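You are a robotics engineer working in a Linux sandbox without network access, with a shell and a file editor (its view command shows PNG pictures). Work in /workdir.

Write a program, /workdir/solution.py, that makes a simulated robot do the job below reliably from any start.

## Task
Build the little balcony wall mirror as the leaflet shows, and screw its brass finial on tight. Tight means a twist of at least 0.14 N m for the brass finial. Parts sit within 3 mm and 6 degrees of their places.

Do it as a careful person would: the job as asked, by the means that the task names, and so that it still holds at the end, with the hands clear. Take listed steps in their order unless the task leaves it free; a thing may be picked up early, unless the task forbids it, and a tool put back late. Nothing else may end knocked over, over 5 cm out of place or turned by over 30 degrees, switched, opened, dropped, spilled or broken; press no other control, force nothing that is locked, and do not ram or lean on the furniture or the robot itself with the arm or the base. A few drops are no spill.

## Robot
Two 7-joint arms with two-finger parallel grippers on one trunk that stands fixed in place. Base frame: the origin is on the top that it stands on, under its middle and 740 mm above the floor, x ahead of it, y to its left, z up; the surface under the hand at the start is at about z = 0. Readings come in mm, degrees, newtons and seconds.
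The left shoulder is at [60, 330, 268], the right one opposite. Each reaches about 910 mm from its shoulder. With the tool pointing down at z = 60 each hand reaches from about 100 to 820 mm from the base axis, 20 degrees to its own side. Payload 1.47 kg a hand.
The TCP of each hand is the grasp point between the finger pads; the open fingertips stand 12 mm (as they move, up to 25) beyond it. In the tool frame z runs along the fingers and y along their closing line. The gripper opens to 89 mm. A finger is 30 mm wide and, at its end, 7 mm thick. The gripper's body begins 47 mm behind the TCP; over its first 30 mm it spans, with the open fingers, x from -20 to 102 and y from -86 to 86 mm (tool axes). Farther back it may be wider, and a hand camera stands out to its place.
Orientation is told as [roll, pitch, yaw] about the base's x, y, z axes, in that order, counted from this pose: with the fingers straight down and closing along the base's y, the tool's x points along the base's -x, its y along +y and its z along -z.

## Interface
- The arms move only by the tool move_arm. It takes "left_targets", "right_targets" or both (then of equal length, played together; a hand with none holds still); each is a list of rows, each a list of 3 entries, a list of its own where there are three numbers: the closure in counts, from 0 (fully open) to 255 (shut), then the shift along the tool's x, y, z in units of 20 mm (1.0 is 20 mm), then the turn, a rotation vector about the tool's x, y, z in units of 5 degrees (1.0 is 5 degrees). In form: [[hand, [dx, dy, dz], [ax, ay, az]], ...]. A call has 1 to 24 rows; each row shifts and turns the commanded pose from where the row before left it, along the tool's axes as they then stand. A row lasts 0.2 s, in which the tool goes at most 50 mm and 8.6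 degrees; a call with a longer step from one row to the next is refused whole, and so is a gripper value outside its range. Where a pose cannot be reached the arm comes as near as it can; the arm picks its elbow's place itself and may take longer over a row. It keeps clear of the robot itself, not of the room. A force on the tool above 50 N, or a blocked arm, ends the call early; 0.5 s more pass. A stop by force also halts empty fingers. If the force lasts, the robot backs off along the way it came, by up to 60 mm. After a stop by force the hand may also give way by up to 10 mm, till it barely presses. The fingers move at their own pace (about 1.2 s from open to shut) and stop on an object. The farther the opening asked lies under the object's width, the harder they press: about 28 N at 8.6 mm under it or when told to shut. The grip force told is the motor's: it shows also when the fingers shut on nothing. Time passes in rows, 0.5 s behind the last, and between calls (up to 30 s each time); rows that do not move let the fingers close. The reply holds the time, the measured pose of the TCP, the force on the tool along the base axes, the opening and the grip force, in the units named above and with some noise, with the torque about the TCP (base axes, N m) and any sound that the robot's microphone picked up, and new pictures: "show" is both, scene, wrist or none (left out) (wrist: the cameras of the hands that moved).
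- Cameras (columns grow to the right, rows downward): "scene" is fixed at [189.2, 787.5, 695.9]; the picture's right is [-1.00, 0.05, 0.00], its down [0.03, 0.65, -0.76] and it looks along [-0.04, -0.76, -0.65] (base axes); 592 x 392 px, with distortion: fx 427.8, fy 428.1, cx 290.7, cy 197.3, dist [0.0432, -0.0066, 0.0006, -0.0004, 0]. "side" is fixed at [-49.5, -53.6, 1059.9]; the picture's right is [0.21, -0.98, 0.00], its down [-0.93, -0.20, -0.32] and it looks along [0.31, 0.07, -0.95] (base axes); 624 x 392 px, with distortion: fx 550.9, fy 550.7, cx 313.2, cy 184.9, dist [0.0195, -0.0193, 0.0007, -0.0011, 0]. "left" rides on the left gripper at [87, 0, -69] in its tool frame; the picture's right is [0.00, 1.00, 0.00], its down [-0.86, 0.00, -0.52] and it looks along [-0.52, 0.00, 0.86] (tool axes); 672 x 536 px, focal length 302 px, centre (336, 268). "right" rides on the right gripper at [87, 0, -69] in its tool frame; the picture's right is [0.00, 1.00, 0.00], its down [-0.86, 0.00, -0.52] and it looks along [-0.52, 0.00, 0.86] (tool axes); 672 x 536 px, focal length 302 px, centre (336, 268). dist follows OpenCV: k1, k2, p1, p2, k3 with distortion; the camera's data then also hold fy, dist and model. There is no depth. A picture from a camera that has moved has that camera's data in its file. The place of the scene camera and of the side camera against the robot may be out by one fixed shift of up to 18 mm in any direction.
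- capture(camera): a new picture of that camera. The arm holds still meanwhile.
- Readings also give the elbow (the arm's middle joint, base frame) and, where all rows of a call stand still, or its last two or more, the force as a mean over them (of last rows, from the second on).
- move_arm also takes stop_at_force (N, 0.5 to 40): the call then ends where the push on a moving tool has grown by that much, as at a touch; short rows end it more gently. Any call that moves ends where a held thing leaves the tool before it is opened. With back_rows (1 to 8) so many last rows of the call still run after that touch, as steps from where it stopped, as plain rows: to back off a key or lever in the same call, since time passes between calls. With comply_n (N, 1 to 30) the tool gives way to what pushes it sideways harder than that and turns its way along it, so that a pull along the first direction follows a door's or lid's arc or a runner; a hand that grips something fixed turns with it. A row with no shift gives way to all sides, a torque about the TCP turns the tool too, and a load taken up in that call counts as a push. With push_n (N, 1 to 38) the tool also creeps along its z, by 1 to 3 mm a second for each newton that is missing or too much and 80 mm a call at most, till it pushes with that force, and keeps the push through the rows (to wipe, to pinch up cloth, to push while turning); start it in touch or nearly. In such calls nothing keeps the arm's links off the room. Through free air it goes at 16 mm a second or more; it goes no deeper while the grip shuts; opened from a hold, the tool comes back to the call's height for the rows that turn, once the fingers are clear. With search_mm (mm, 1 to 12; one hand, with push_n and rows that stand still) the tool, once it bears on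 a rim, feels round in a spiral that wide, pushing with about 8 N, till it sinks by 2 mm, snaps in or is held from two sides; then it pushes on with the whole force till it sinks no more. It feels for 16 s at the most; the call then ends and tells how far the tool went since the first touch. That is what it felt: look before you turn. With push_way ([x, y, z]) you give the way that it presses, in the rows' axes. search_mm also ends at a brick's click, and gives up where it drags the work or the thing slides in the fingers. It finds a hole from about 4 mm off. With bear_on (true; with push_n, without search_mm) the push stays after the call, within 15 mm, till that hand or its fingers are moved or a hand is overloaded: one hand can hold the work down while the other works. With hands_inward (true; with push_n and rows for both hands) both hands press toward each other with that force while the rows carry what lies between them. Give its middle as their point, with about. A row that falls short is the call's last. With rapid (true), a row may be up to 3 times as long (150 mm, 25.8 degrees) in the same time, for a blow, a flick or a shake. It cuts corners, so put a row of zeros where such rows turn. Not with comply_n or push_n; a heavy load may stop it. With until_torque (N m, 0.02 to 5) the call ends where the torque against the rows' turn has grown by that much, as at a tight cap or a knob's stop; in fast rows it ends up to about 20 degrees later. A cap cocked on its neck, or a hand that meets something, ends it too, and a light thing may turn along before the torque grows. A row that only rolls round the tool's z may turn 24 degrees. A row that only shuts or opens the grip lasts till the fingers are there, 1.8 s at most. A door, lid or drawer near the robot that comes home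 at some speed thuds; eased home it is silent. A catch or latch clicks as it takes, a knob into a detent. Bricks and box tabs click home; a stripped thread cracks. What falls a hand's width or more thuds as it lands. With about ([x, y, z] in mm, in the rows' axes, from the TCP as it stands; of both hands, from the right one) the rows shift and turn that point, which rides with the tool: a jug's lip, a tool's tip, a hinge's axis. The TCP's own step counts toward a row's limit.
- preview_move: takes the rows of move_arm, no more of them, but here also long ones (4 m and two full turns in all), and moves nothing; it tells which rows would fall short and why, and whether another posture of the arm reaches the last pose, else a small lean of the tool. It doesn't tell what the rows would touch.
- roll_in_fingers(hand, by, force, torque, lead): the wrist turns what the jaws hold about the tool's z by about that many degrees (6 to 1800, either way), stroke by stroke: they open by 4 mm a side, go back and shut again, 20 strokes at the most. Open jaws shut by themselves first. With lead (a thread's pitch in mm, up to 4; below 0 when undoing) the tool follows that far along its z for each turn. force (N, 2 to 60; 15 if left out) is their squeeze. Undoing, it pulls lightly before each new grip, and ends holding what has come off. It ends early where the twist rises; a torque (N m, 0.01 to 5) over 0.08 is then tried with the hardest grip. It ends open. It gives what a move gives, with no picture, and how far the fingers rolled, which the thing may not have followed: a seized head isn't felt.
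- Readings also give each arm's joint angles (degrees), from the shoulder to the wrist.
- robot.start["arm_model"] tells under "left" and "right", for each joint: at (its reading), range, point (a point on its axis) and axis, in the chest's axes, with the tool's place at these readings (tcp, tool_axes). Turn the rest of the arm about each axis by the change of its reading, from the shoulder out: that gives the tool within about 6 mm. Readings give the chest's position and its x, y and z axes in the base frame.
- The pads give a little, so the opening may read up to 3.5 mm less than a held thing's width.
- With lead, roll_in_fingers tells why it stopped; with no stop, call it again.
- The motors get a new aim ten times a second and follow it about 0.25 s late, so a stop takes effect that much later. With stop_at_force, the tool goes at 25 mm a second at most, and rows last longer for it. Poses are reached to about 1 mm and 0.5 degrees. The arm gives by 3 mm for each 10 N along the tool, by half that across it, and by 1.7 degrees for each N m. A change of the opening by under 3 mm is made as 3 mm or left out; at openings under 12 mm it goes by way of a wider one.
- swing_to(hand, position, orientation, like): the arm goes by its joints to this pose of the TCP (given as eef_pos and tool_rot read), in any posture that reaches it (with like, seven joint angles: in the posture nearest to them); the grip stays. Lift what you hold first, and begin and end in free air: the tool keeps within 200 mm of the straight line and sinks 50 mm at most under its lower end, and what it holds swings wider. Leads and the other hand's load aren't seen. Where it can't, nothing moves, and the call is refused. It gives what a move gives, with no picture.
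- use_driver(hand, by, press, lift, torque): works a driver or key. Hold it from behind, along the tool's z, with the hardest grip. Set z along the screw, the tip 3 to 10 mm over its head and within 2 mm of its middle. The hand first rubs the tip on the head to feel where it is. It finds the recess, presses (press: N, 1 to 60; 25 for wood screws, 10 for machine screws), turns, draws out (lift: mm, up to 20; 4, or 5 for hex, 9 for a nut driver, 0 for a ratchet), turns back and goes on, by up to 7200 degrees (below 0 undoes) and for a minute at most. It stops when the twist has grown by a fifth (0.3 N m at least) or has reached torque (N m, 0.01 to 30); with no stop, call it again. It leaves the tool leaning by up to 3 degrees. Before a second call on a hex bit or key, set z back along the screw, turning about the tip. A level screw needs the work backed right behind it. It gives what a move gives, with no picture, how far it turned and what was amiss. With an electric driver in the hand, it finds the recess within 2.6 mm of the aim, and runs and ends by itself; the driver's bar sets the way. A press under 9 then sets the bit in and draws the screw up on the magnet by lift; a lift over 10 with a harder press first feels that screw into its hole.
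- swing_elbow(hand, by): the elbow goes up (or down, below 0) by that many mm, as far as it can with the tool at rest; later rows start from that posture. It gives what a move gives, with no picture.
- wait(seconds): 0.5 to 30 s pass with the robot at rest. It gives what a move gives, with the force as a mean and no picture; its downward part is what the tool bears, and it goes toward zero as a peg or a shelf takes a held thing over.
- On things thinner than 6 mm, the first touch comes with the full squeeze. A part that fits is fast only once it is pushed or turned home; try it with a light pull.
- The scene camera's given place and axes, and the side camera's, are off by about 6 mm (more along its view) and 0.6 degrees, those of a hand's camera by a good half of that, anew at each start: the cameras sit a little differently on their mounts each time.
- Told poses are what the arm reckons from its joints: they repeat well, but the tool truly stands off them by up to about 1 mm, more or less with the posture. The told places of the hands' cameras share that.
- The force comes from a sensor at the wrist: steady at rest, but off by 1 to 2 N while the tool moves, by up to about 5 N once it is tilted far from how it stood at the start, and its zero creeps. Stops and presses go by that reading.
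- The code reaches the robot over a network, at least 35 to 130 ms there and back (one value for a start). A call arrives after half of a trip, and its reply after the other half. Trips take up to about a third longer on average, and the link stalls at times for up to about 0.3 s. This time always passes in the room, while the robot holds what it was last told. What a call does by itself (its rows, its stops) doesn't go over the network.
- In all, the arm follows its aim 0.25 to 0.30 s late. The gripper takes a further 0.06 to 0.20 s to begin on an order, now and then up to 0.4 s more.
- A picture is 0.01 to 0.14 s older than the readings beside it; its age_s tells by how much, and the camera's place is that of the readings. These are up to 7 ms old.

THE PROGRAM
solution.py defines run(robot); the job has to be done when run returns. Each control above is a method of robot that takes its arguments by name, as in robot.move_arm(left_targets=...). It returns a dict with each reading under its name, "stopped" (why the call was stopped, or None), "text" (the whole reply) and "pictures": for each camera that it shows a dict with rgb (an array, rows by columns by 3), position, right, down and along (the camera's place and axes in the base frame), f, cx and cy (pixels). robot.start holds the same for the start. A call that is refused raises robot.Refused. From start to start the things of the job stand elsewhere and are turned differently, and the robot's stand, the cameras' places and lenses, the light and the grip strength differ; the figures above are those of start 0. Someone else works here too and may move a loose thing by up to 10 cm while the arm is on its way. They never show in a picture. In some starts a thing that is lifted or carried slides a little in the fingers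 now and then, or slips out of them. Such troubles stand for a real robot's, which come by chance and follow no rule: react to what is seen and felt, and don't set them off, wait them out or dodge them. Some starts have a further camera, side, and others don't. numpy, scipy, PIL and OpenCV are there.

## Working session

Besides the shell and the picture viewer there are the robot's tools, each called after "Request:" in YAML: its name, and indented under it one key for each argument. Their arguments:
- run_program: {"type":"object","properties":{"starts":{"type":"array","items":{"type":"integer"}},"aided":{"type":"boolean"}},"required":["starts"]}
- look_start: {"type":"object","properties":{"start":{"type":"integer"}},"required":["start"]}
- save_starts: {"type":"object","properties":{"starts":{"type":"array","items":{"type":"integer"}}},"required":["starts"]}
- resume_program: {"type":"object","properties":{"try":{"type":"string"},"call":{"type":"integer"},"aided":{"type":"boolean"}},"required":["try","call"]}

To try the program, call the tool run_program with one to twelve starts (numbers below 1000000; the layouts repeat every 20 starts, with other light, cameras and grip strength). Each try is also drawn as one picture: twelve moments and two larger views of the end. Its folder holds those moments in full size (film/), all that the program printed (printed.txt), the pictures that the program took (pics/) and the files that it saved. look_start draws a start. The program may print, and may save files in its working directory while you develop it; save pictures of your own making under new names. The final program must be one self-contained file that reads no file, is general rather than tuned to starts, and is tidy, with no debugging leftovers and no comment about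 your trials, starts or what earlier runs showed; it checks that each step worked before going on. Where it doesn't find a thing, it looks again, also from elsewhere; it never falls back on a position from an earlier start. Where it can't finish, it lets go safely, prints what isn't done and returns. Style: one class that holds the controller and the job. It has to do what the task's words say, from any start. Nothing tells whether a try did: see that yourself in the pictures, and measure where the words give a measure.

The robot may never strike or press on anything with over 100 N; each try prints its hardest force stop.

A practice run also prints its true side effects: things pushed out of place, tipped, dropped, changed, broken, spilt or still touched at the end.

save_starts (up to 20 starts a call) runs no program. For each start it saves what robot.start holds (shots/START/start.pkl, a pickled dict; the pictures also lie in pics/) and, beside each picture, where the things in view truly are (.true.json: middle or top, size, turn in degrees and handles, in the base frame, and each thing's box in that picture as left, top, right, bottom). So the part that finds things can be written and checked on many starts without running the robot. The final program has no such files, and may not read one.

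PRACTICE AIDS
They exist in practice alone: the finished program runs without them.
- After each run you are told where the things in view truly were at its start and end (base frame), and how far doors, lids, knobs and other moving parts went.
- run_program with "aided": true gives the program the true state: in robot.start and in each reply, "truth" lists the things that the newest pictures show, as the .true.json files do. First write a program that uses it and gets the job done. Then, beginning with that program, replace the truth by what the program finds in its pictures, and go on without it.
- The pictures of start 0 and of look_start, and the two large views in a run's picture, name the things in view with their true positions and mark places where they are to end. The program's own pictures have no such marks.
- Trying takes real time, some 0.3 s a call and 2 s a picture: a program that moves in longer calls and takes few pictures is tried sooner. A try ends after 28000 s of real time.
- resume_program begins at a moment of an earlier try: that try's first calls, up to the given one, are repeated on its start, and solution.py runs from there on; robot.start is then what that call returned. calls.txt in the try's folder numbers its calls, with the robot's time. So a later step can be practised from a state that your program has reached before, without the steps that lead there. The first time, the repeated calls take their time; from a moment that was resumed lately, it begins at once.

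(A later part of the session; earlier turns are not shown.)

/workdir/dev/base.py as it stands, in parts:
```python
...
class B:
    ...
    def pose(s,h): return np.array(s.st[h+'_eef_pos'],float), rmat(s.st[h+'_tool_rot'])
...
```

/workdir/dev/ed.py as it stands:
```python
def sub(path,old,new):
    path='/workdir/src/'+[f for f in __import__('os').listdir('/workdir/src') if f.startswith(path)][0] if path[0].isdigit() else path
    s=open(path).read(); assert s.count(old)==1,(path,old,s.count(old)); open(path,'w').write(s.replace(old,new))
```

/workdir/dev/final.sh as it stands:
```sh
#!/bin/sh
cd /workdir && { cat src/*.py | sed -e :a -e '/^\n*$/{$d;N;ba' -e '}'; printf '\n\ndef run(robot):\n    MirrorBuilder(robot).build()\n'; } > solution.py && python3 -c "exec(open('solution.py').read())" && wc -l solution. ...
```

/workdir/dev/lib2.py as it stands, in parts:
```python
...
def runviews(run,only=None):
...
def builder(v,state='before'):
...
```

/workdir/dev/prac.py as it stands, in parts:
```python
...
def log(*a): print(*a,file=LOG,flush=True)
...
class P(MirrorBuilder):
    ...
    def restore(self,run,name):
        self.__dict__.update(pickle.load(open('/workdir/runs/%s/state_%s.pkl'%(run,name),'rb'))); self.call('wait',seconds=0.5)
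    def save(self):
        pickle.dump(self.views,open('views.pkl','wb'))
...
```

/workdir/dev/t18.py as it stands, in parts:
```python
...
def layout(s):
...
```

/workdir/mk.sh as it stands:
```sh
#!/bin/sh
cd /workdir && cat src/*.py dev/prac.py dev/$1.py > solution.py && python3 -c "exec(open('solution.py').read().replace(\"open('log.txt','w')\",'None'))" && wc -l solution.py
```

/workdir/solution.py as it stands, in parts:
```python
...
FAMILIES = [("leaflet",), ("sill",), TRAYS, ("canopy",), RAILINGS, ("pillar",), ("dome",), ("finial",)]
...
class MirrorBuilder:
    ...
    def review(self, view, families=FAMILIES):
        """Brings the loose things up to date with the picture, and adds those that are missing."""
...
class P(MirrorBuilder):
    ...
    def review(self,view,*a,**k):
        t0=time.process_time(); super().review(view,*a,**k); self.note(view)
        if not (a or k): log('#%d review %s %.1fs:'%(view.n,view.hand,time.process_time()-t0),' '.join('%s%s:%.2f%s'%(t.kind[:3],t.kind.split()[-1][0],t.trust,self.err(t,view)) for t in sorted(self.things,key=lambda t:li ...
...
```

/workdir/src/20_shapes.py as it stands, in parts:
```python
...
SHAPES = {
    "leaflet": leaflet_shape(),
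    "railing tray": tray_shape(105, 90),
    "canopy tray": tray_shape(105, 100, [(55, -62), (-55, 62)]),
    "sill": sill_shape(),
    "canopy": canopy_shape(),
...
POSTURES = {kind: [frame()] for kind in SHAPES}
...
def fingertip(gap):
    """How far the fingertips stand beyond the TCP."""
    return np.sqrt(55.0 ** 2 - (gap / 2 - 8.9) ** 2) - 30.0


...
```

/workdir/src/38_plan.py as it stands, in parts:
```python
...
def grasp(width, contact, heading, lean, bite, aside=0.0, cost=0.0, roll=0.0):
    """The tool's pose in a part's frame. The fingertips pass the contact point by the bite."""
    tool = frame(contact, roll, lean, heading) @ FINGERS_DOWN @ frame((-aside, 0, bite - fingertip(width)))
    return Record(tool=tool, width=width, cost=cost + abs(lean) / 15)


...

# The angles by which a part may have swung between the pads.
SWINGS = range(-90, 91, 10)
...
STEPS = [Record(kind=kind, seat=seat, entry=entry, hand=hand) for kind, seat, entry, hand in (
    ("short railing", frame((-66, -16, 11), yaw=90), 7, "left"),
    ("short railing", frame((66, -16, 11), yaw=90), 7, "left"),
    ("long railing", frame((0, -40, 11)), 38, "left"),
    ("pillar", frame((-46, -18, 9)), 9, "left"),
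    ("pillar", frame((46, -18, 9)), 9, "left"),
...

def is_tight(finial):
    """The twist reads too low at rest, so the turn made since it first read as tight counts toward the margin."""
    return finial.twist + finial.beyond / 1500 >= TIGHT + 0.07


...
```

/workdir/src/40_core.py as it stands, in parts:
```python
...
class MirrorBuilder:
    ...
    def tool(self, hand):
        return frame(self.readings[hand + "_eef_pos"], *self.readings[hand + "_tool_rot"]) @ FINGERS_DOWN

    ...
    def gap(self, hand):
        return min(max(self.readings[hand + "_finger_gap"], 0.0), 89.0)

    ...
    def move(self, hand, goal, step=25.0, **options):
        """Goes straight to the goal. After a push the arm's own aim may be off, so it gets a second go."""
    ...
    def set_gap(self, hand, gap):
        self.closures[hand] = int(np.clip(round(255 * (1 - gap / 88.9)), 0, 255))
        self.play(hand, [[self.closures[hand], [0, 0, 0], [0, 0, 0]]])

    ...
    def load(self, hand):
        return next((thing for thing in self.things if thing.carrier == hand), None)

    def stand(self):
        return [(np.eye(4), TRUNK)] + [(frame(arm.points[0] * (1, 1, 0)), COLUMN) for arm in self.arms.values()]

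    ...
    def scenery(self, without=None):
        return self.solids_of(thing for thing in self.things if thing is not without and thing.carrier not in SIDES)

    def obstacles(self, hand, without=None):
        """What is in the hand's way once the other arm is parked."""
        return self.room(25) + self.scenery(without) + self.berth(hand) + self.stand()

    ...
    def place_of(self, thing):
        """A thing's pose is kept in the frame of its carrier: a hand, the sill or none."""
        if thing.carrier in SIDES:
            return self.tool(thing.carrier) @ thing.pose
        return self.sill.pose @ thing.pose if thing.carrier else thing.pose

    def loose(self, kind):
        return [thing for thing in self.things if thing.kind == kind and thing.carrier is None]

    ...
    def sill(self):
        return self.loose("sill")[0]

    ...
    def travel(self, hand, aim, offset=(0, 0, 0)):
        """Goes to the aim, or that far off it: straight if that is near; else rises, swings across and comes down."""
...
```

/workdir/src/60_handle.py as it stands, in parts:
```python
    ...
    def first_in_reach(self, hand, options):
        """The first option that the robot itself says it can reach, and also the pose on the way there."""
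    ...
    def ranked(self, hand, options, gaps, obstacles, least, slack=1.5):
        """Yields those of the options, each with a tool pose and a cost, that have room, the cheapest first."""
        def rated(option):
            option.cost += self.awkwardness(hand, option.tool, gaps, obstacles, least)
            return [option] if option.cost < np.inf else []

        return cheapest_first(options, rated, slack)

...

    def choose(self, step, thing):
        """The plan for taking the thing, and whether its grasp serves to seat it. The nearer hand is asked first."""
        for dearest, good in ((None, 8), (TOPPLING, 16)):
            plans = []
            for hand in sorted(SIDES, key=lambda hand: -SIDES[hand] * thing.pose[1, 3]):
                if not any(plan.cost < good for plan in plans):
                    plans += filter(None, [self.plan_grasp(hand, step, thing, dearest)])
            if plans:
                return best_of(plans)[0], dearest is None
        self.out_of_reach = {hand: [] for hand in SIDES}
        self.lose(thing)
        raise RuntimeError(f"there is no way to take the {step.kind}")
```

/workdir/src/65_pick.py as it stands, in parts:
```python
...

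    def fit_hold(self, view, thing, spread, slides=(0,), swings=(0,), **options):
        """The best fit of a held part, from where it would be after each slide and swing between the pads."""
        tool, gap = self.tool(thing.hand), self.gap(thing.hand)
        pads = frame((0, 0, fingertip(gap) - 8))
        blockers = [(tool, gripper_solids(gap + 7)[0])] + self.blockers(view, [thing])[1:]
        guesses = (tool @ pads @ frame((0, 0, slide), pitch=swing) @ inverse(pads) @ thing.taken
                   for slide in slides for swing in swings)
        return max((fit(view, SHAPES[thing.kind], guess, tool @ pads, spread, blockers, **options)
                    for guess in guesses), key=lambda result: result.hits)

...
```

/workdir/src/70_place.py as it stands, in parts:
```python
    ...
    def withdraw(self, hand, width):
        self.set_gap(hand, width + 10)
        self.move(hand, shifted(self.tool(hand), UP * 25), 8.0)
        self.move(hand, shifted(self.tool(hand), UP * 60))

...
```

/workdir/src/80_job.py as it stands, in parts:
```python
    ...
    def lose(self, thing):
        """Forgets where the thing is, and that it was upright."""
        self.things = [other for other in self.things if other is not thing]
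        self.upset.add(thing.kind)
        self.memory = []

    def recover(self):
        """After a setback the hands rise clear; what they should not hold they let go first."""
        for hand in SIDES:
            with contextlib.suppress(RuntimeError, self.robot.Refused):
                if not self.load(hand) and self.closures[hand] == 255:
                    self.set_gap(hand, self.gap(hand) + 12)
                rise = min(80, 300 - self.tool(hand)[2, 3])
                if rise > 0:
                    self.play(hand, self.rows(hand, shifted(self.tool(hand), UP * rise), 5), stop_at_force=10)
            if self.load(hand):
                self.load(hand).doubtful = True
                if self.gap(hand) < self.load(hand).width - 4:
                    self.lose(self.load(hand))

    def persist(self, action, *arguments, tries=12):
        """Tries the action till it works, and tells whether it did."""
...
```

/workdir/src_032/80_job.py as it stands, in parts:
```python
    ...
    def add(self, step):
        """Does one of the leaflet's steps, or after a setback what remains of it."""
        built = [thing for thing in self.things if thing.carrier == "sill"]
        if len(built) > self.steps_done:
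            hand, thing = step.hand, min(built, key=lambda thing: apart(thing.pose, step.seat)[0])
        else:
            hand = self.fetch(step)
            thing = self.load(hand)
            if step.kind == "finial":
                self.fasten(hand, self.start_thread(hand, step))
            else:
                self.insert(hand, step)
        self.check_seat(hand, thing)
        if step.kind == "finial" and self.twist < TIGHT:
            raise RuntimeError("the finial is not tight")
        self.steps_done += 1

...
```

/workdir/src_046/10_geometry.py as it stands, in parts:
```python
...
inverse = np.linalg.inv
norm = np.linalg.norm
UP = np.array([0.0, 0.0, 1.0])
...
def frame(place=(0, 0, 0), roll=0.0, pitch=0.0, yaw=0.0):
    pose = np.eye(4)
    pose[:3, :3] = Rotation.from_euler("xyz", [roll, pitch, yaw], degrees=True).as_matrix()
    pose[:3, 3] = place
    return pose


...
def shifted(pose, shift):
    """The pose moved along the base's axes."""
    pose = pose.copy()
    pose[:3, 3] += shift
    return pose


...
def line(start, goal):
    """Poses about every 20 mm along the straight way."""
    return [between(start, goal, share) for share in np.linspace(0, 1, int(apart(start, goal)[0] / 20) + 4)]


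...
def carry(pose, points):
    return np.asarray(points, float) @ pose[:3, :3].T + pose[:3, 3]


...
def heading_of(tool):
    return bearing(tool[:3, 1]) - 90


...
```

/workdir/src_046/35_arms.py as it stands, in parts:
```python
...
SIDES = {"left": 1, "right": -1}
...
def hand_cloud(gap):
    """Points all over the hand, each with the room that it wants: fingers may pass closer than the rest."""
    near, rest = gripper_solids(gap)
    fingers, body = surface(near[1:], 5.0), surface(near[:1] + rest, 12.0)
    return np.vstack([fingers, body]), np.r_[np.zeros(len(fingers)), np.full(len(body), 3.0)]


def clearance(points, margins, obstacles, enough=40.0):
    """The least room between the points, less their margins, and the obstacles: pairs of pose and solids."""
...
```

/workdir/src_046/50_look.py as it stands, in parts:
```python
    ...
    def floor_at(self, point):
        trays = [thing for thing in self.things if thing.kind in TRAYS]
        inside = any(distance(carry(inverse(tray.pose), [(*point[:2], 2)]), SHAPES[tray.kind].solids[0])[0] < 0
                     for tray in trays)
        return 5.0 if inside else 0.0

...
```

View /workdir/runs/049_start82/film.png

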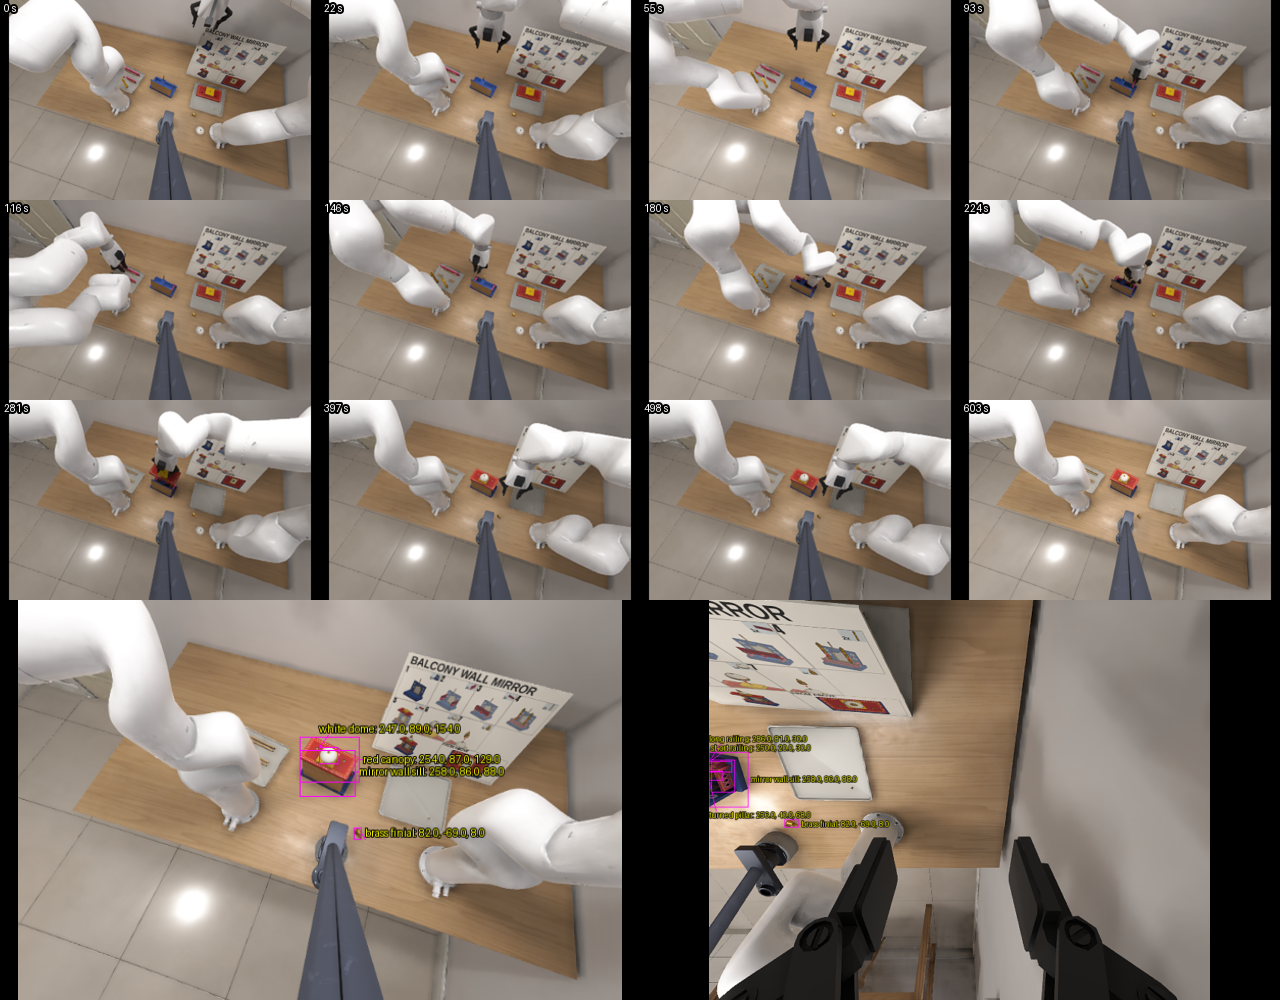

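```bash
cd /workdir && cat > /tmp/e6.py <<'EOF'
exec(open('/workdir/dev/ed.py').read())
sub('38','''# The angles by which a part may have swung''','''# The opening at which the fingers pass the finial however it lies.
AROUND_FINIAL = 50

# The angles by which a part may have swung''')
sub('38','''def is_tight(finial):''','''def pinch(middle, floor, heading, lean):
    """The tool's pose in which the lower corners of the leaning fingers, just off the floor, have the finial."""
    corner = np.r_[middle[:2], floor + 2] + carry(frame(yaw=heading), (np.sign(lean) * (50 - abs(lean)) / 3, 0, 0))
    return grasp(20, corner, heading, lean, 0, -np.sign(lean) * 15).tool


def is_tight(finial):''')
sub('60','''    def choose(self, step, thing):
        """The plan for taking the thing, and whether its grasp serves to seat it. The nearer hand is asked first."""
''','''    def draws(self, hand, finial):
        """Yields the ways to come down in the open and reach in over the table to pinch the finial."""
        middle, options = carry(finial.pose, (0, 0, 12)), []
        obstacles, (points, margins) = self.obstacles(hand, finial), hand_cloud(AROUND_FINIAL)
        for heading, lean, length in itertools.product(range(0, 360, 15), (-60, -45, -30, 30, 45, 60), (90, 50)):
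            inner = pinch(middle, self.floor_at(middle), heading, lean)
            back = carry(frame(yaw=heading), (np.sign(lean) * length, 0, 0))
            room = clearance((middle + back)[None], 0.0, self.scenery(finial) + self.stand(), 90)
            options.append(Record(tool=shifted(inner, back), via=inner, cost=abs(lean) / 30 - room / 10))
        return (option for option in self.ranked(hand, options, (20, AROUND_FINIAL), obstacles, 0.7) if all(
            clearance(carry(pose, points), margins, obstacles, 2) > 1 for pose in line(option.via, option.tool)))

    def choose(self, step, thing):
        """The plan for taking the thing, and whether its grasp serves to seat it. The nearer hand is asked first."""
''')
sub('60','''        self.lose(thing)
        raise RuntimeError(f"there is no way to take the {step.kind}")''','''        try:
            if step.kind == "finial":
                self.draw_out(thing)
        finally:
            self.lose(thing)
        raise RuntimeError(f"there is no way to take the {step.kind} as it lies")''')
sub('65','''    def fit_hold(self,''','''    def draw_out(self, finial):
        """Pinches a finial that is hemmed in, any way round, and draws it over the table into the open."""
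        for hand in sorted(SIDES, key=lambda hand: -SIDES[hand] * finial.pose[1, 3]):
            plan = self.first_in_reach(hand, self.draws(hand, finial))
            if plan:
                self.set_gap(hand, AROUND_FINIAL)
                self.travel(hand, plan.tool, UP * 110)
                self.move(hand, shifted(plan.tool, UP * 8))
                self.move(hand, plan.tool, 4.0, stop_at_force=6)
                with contextlib.suppress(RuntimeError):
                    self.move(hand, plan.via, 5.0, stop_at_force=6)
                self.set_gap(hand, 0)
                self.move(hand, shifted(plan.tool, UP), 5.0, stop_at_force=15)
                return self.withdraw(hand, AROUND_FINIAL - 10)
        return None

    def fit_hold(self,''')
sub('80','''            if self.load(hand):
                self.load(hand).doubtful = True
                if self.gap(hand) < self.load(hand).width - 4:
                    self.lose(self.load(hand))
''','''            if self.load(hand):
                self.load(hand).doubtful = True
                if self.gap(hand) < self.load(hand).width - 4:
                    self.write_off(self.load(hand))
''')
sub('80','''    def recover(self):''','''    def write_off(self, thing):
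        """A part that has slipped out over its seat may have fallen into it, so that is where it is looked for first."""
        seat = STEPS[self.steps_done].seat
        if thing.kind != "finial" and norm((self.place_of(thing) - self.sill.pose @ seat)[:2, 3]) < 25:
            thing.carrier, thing.pose = "sill", seat
        else:
            self.lose(thing)

    def recover(self):''')
EOF
python3 /tmp/e6.py; awk 'length>120' src/*.py; ls dev/run_*; cat dev/run_r.py 2>/dev/null | head; grep -n STASH runs/049_start82/log.txt runs/049_start75/log.txt
cat > dev/t69.py <<'EOF'
exec(open("/workdir/dev/t30.py").read().split("\nif __name__")[0])
b=layout(2); b.table_end=-700; th=b.loose('finial')[0]
for x,y in ((82,-69),(62,6),(70,-30),(40,-60),(100,0),(100,-60),(40,-240),(70,-240),(130,-270),(160,-270),(10,-230),(40,-210)):
    R=frame(yaw=225)@POSTURES['finial'][2]; th.pose=shifted(R,np.r_[(x,y)-carry(R,SHAPES['finial'].middle)[:2],0]); o=[]
    for h in SIDES:
        t0=time.time(); p=next(b.draws(h,th),None)
        o.append(p and '%s cost %.1f via %s to %s hd %.0f lean %.0f corner %s'%(h,p.cost,p.via[:3,3],p.tool[:3,3],heading_of(p.via),np.degrees(np.arcsin(p.via[2,0])),min(carry(p.via,[(s*15,0,fingertip(20)) for s in(-1,1)]),key=lambda c:c[2]))+' %.1fs'%(time.time()-t0))
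    print(x,y,o)
EOF
python3 dev/t69.py
```

```text
        """A part that has slipped out over its seat may have fallen into it, so that is where it is looked for first."""
dev/run_a.py
dev/run_m.py
dev/run_survey.py
dev/run_t.py
dev/run_x.py
runs/049_start82/log.txt:17:STASH 0 call 50
runs/049_start82/log.txt:34:STASH 1 call 97
runs/049_start82/log.txt:49:STASH 2 call 139
runs/049_start82/log.txt:67:STASH 3 call 189
runs/049_start82/log.txt:80:STASH 4 call 226
runs/049_start82/log.txt:93:STASH 5 call 262
runs/049_start82/log.txt:106:STASH 6 call 300
runs/049_start82/log.txt:124:STASH 7 call 347
runs/049_start75/log.txt:17:STASH 0 call 49
82 -69 ['left cost -3.1 via [ 91. -66.  31.] to [141. -66.  31.] hd 0 lean 30 corner [ 91. -66.   2.] 0.8s', 'right cost -2.9 via [ 91. -65.  31.] to [139. -52.  31.] hd -165 lean -30 corner [ 91. -64.   2.] 1.0s']
62 6 [None, None]
70 -30 ['left cost -2.1 via [ 77. -32.  31.] to [141. -95.  31.] hd -225 lean -30 corner [ 78. -32.   2.] 0.7s', 'right cost -1.5 via [ 80. -32.  30.] to [158. -77.  30.] hd -30 lean 45 corner [ 74. -28.   2.] 1.0s']
40 -60 ['left cost -1.4 via [ 47. -62.  31.] to [ 111. -125.   31.] hd -225 lean -30 corner [ 48. -62.   2.] 0.8s', 'right cost -0.2 via [ 49. -63.  30.] to [ 113. -127.   30.] hd -45 lean 45 corner [ 44. -58.   2.] 1.4s']
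100 0 ['left cost -1.4 via [107.  -2.  31.] to [171. -65.  31.] hd -225 lean -30 corner [108.  -2.   2.] 1.0s', 'right cost -1.0 via [107.  -2.  31.] to [171. -65.  31.] hd -225 lean -30 corner [108.  -2.   2.] 0.9s']
100 -60 ['left cost -3.1 via [109. -59.  31.] to [157. -72.  31.] hd -195 lean -30 corner [109. -59.   2.] 0.7s', 'right cost -2.9 via [109. -59.  31.] to [196. -82.  31.] hd -195 lean -30 corner [109. -59.   2.] 1.0s']
40 -240 [None, None]
70 -240 [None, None]
130 -270 ['left cost -3.1 via [ 134. -261.   31.] to [ 158. -174.   31.] hd -105 lean -30 corner [ 135. -261.    2.] 0.6s', 'right cost -2.3 via [ 134. -261.   31.] to [ 158. -174.   31.] hd -105 lean -30 corner [ 135. -261.    2.] 0.8s']
160 -270 ['left cost -3.1 via [ 163. -261.   31.] to [ 163. -171.   31.] hd -90 lean -30 corner [ 163. -261.    2.] 0.6s', 'right cost -2.3 via [ 163. -261.   31.] to [ 163. -171.   31.] hd -90 lean -30 corner [ 163. -261.    2.] 0.9s']
10 -230 [None, 'right cost 2.8 via [   4. -229.   30.] to [ -44. -242.   30.] hd -165 lean 45 corner [  11. -228.    2.] 1.4s']
40 -210 [None, None]
```

```bash
cd /workdir && cat > /tmp/e7.py <<'EOF'
exec(open('/workdir/dev/ed.py').read())
sub('80','''"""A part that has slipped out over its seat may have fallen into it, so that is where it is looked for first."""''','''"""A part that has slipped out over its seat may have fallen into it, so it is first looked for there."""''')
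sub('60','''        for heading, lean, length in itertools.product(range(0, 360, 15), (-60, -45, -30, 30, 45, 60), (90, 50)):
            inner = pinch(middle, self.floor_at(middle), heading, lean)
            back = carry(frame(yaw=heading), (np.sign(lean) * length, 0, 0))
            room = clearance((middle + back)[None], 0.0, self.scenery(finial) + self.stand(), 90)
            options.append(Record(tool=shifted(inner, back), via=inner, cost=abs(lean) / 30 - room / 10))
''','''        for heading, lean, short, length in itertools.product(range(0, 360, 15), (-60, -45, -30, 30, 45, 60),
                                                              (0, 7), (90, 50)):
            back = carry(frame(yaw=heading), (np.sign(lean), 0, 0))
            inner, spot = pinch(middle + short * back, self.floor_at(middle), heading, lean), middle + length * back
            room = clearance(spot[None], 0.0, self.scenery(finial) + self.stand(), 90)
            if spot[0] > 20:
                options.append(Record(tool=shifted(inner, length * back), via=inner,
                                      cost=abs(lean) / 30 + short - room / 10))
''')
EOF
python3 /tmp/e7.py; awk 'length>120' src/*.py; sed -i "s/th=b.loose('finial')\[0\]$/th=b.loose('finial')[0]; b.things=[t for t in b.things if t.kind!='dome']/" dev/t69.py; python3 dev/t69.py | cut -c1-130
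cat > dev/run_x.py <<'EOF'
RUN,STATE,N='049_start82',7,372
def run(robot):
    b=P(robot); b.restore(RUN,STATE); b.stashed=tuple(range(8))
    b.closures['left']=int(round(255*(1-b.gap('left')/88.9)))
    try:
        if RUN=='049_start82':
            for t in b.loose('finial'): b.lose(t)
            b.recover(); print(b.persist(b.add,STEPS[7]))
    except Exception: log(traceback.format_exc()); print('CRASH',traceback.format_exc()[-300:])
    b.save()
EOF
./mk.sh run_x; grep -n -B2 -A2 '^372 ' runs/049_start82/calls.txt
```

```text
82 -69 ['left cost -3.1 via [ 91. -66.  31.] to [141. -66.  31.] hd 0 lean 30 corner [ 91. -66.   2.] 0.8s', 'right cost -2.9 via 
62 6 [None, None]
70 -30 ['left cost -2.1 via [ 77. -32.  31.] to [141. -95.  31.] hd -225 lean -30 corner [ 78. -32.   2.] 0.8s', 'right cost -1.5 
40 -60 ['left cost -1.8 via [ 47. -62.  31.] to [ 111. -125.   31.] hd -225 lean -30 corner [ 48. -62.   2.] 0.6s', 'right cost -0
100 0 ['left cost -1.4 via [107.  -2.  31.] to [171. -65.  31.] hd -225 lean -30 corner [108.  -2.   2.] 1.0s', 'right cost -1.0 v
100 -60 ['left cost -3.1 via [109. -59.  31.] to [157. -72.  31.] hd -195 lean -30 corner [109. -59.   2.] 0.8s', 'right cost -2.9
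40 -240 ['left cost -1.8 via [  44. -231.   31.] to [  57. -183.   31.] hd -105 lean -30 corner [  45. -231.    2.] 0.5s', 'right 
70 -240 ['left cost -3.1 via [  76. -232.   31.] to [ 121. -154.   31.] hd -120 lean -30 corner [  76. -231.    2.] 0.6s', 'right 
130 -270 ['left cost -3.1 via [ 134. -261.   31.] to [ 158. -174.   31.] hd -105 lean -30 corner [ 135. -261.    2.] 0.7s', 'right
160 -270 ['left cost -3.1 via [ 163. -261.   31.] to [ 163. -171.   31.] hd -90 lean -30 corner [ 163. -261.    2.] 0.7s', 'right 
10 -230 ['left cost -3.1 via [  16. -222.   31.] to [  61. -144.   31.] hd -120 lean -30 corner [  16. -221.    2.] 0.4s', 'right 
40 -210 ['left cost -3.1 via [  48. -204.   31.] to [ 126. -159.   31.] hd -150 lean -30 corner [  49. -204.    2.] 0.7s', 'right 
2092 solution.py
370-370 366.2 s preview_move
371-371 367.6 s move_arm
372:372 367.6 s capture
373-373 372.5 s move_arm
374-374 372.6 s preview_move
```

Request:
resume_program:
  try: "049_start82"
  call: 372
  aided: true

```text
start 82: the program ran to its end; ended at 866 s after 418 calls; force stops 0; side effects: none; picture: runs/050_start82/film.png
truly, at the start (base frame, mm): mirror wall sill middle [255.0, 89.0, 88.0], turned 79.0 degrees; short railing middle [250.0, 412.0, 24.0], turned -101.0 degrees; short railing middle [232.0, 318.0, 24.0], turned -101.0 degrees; long railing middle [300.0, 353.0, 24.0], turned -101.0 degrees; turned pillar middle [197.0, 414.0, 66.0], turned -101.0 degrees; turned pillar middle [182.0, 335.0, 66.0], turned -101.0 degrees; red canopy middle [304.0, -222.0, 16.0], turned -91.0 degrees; white dome middle [39.0, -208.0, 14.0], turned 51.0 degrees; brass finial middle [122.0, -160.0, 10.0], turned -119.0 degrees; balcony mirror leaflet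 middle [493.0, -254.0, 133.0], turned -94.0 degrees; canopy tray middle [265.0, -221.0, 7.0], turned -91.0 degrees
truly, at the end (base frame, mm): mirror wall sill middle [254.0, 91.0, 88.0], turned 76.0 degrees; short railing middle [243.0, 26.0, 30.0], turned 166.0 degrees; short railing middle [275.0, 154.0, 30.0], turned 166.0 degrees; long railing middle [282.0, 85.0, 30.0], turned 76.0 degrees; turned pillar middle [249.0, 45.0, 68.0], turned -169.0 degrees; turned pillar middle [272.0, 135.0, 68.0], turned -69.0 degrees; red canopy middle [250.0, 93.0, 129.0], turned 76.0 degrees; white dome middle [243.0, 94.0, 154.0], turned -83.0 degrees; brass finial middle [243.0, 94.0, 183.0], turned -48.0 degrees; railing tray middle [247.0, 364.0, 8.0], turned -101.0 degrees; canopy tray middle [265.0, -221.0, 7.0], turned -91.0 degrees
Setback: there is no way to take the finial as it lies.
True
```

```bash
cd /workdir && grep -v PRESS runs/050_start82/log.txt | cut -c1-200 | head -16; cat > dev/run_x.py <<'EOF'
def run(robot):
    b=P(robot); b.restore('049_start75',0); b.stashed=tuple(range(8)); h='left'
    V=pickle.load(open('/workdir/runs/049_start75/views.pkl','rb'))[81]
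    b.things=[Record(kind=k,pose=inverse(V['tool'])@p if c else p,carrier=c,trust=t,lead=0.0,close=True,hand=h,width=6,tries=1,doubtful=False) for k,p,c,t in V['after']]
    b.closures[h]=255
    try:
        try: raise RuntimeError('slip')
        except RuntimeError: b.recover()
        print([b.persist(b.add,s) for s in STEPS[:3]])
    except Exception: log(traceback.format_exc()); print('CRASH',traceback.format_exc()[-300:])
    b.save()
EOF
./mk.sh run_x; sed -n '82,86p' runs/049_start75/calls.txt
```

```text
   #348 t369 wait {'seconds': 0.5} -> [ 400.9 -559.5  479.4] F [-0.2  0.3  0.1] gap 59.5 | None | head pan, tilt: [16.9, 70.1]
SETBACK #348 NoneType: None | 
==== STEP 7 finial t373
plan right seat finial [ 92.3 -57.3  13.8] y-134.9 t112.0 0.0s 0 previews None
plan left seat finial [ 92.3 -57.3  13.8] y-134.9 t112.0 0.0s 0 previews None
plan right land finial [ 92.3 -57.3  13.8] y-134.9 t112.0 0.3s 0 previews None
plan left land finial [ 92.3 -57.3  13.8] y-134.9 t112.0 0.3s 0 previews None
SETBACK #377 RuntimeError: there is no way to take the finial as it lies | add add fetch choose
==== STEP 7 finial t414
plan right seat finial [147.5 -62.9  13.9] y-156.6 t111.9 0.0s 0 previews None
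plan left seat finial [147.5 -62.9  13.9] y-156.6 t111.9 0.0s 0 previews None
plan right land finial [147.5 -62.9  13.9] y-156.6 t111.9 2.7s 4 previews cost 36.8 tool [134.8 -68.1  32. ] hd 23 lean 8 local [21.9  0.   5.9]
plan left land finial [147.5 -62.9  13.9] y-156.6 t111.9 1.9s 7 previews cost 32.9 tool [144.  -64.2  31.2] hd 23 lean -22 local [17.5  0.  -3. ]
#401 review left 0.4s: leal:1.00 rait:0.98 cant:1.00 sils:0.82 finf:0.81
#404 review left 0.6s: leal:1.00 rait:0.98(e5,-0,0) cant:1.00 sils:0.82 finf:0.92
#411 hold finial m0.75 s1.00 m0.69 s1.00  [-0.4, -0.1, -0.1, 0.0, 0.3, 0.0] gap 19.9
2093 solution.py
82 112.2 s preview_move
83 114.4 s move_arm
84 118.5 s move_arm
85 119.0 s preview_move
86 119.1 s preview_move
```

Request:
resume_program:
  try: "049_start75"
  call: 83
  aided: true

```text
start 75: the program ran to its end; ended at 209 s after 87 calls; force stops 0; side effects: none; picture: runs/051_start75/film.png
truly, at the start (base frame, mm): mirror wall sill middle [351.0, 3.0, 88.0], turned 81.0 degrees; short railing middle [262.0, 346.0, 24.0], turned -80.0 degrees; short railing middle [279.0, 251.0, 24.0], turned -80.0 degrees; long railing middle [330.0, 309.0, 24.0], turned -80.0 degrees; turned pillar middle [212.0, 329.0, 66.0], turned -80.0 degrees; turned pillar middle [226.0, 250.0, 66.0], turned -80.0 degrees; red canopy middle [345.0, -282.0, 16.0], turned -89.0 degrees; white dome middle [240.0, -220.0, 19.0], turned 110.0 degrees; brass finial middle [136.0, -210.0, 10.0], turned 33.0 degrees; railing tray middle [276.0, 300.0, 8.0], turned -80.0 degrees; balcony mirror leaflet middle [539.0, -270.0, 133.0], turned -86.0 degrees; canopy tray middle [306.0, -283.0, 7.0], turned -89.0 degrees
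truly, at the end (base frame, mm): mirror wall sill middle [352.0, 3.0, 88.0], turned 81.0 degrees; short railing middle [368.0, 67.0, 30.0], turned 171.0 degrees; short railing middle [346.0, -63.0, 30.0], turned 171.0 degrees; long railing middle [380.0, -2.0, 30.0], turned 80.0 degrees; turned pillar middle [211.0, 329.0, 66.0], turned -80.0 degrees; turned pillar middle [226.0, 250.0, 66.0], turned -80.0 degrees; red canopy middle [345.0, -282.0, 16.0], turned -89.0 degrees; white dome middle [240.0, -220.0, 19.0], turned 110.0 degrees; brass finial middle [136.0, -210.0, 10.0], turned 33.0 degrees; railing tray middle [276.0, 300.0, 8.0], turned -80.0 degrees; balcony mirror leaflet middle [539.0, -270.0, 133.0], turned -86.0 degrees; canopy tray middle [306.0, -283.0, 7.0], turned -89.0 degrees
[True, True, True]
```

```bash
cd /workdir && cat > dev/t70.py <<'EOF'
# trays and leaflet over the right hand's survey views
exec(open('/workdir/dev/lib2.py').read())
KIND={'mirror wall sill':'sill','balcony mirror leaflet':'leaflet','canopy tray':'canopy tray','railing tray':'railing tray'}
for name in sys.argv[1:]:
    D=pickle.load(open('/workdir/runs/'+name+'/views.pkl','rb')); ns=list(D)[:12 if '96' not in name else 3]; V=runviews(name,ns)
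    T={KIND[x['name']]:x for n in ns for x in D[n]['truth'] or [] if x['name'] in KIND}
    b=builder(V[ns[0]],None)
    for n in ns: b.readings.update(V[n].readings); b.review(V[n],FAMILIES[:3])
    print(name,['%s %.2f e%.0f'%(t.kind,t.trust,norm(t.pose[:2,3]-T[t.kind]['centre'][:2])) if t.kind in T else t.kind+' ?' for t in b.things],flush=True)
EOF
(timeout 400 python3 dev/t70.py 049_start7{5,9} 049_start8{2,3,4,5} 040_start6{0,1,2} > /tmp/o1 2>&1 & timeout 400 python3 dev/t70.py 049_start8{6,7,8,9} 049_start9{0,6} 046_start7{6,7,8} > /tmp/o2 2>&1; wait); cat /tmp/o1 /tmp/o2; awk 'length>120' src/*.py; cp -r src src_051; dev/final.sh; grep -c '^class ' solution.py; grep -n 'open(\|pickle\|print(' solution.py; python3 -m pyflakes solution.py 2>&1 | head
```

```text
049_start75 ['leaflet 0.97 e95', 'sill 0.88 e11', 'railing tray 0.61 e2', 'canopy tray 1.00 e1']
049_start79 ['leaflet 1.00 e97', 'sill 0.90 e11', 'railing tray 1.00 e1', 'canopy tray 0.97 e1']
049_start82 ['leaflet 1.00 e96', 'sill 0.89 e11', 'railing tray 0.80 e1', 'canopy tray 1.00 e1']
049_start83 ['leaflet 1.00 e98', 'sill 0.89 e11', 'railing tray 0.66 e5', 'canopy tray 1.00 e1']
049_start84 ['leaflet 1.00 e95', 'sill 0.92 e11', 'railing tray 0.99 e4', 'canopy tray 0.99 e1']
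049_start85 ['leaflet 1.00 e96', 'sill 0.91 e11', 'railing tray 0.93 e3', 'canopy tray 1.00 e1']
040_start60 ['leaflet 0.99 e96', 'sill 0.89 e11', 'canopy tray 0.99 e2']
040_start61 ['leaflet 1.00 e96', 'sill 0.89 e11', 'railing tray 0.84 e2', 'canopy tray 0.97 e0']
040_start62 ['leaflet 1.00 e96', 'sill 0.89 e11', 'railing tray 0.82 e3', 'canopy tray 1.00 e2']
049_start86 ['leaflet 1.00 e97', 'sill 0.90 e10', 'railing tray 0.85 e3', 'canopy tray 1.00 e1']
049_start87 ['leaflet 1.00 e97', 'sill 0.87 e11', 'railing tray 0.86 e1', 'canopy tray 1.00 e2']
049_start88 ['leaflet 1.00 e98', 'sill 0.91 e12', 'railing tray 0.77 e4', 'canopy tray 0.99 e1']
049_start89 ['leaflet 1.00 e97', 'sill 0.90 e10', 'railing tray 0.84 e1', 'canopy tray 1.00 e1']
049_start90 ['leaflet 1.00 e95', 'sill 0.90 e11', 'railing tray 0.83 e2', 'canopy tray 1.00 e1']
049_start96 ['leaflet 0.98 e94', 'sill 0.91 e13', 'railing tray ?', 'canopy tray 1.00 e3']
046_start76 ['leaflet 1.00 e100', 'sill 0.83 e12', 'railing tray 0.75 e2', 'canopy tray 0.98 e1']
046_start77 ['leaflet 1.00 e98', 'sill 0.89 e11', 'railing tray 0.87 e2', 'canopy tray 0.92 e1']
046_start78 ['leaflet 0.98 e96', 'sill 0.90 e11', 'railing tray 0.82 e4', 'canopy tray 0.96 e2']
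1979 solution.py
1
1960:                print(f"Setback: {setback}.")
1973:            print("Not done:", ", ".join(step.kind for step in STEPS[self.steps_done:]))
1975:            print("The mirror is built and its finial is tight.")
python3.13: No module named pyflakes
```

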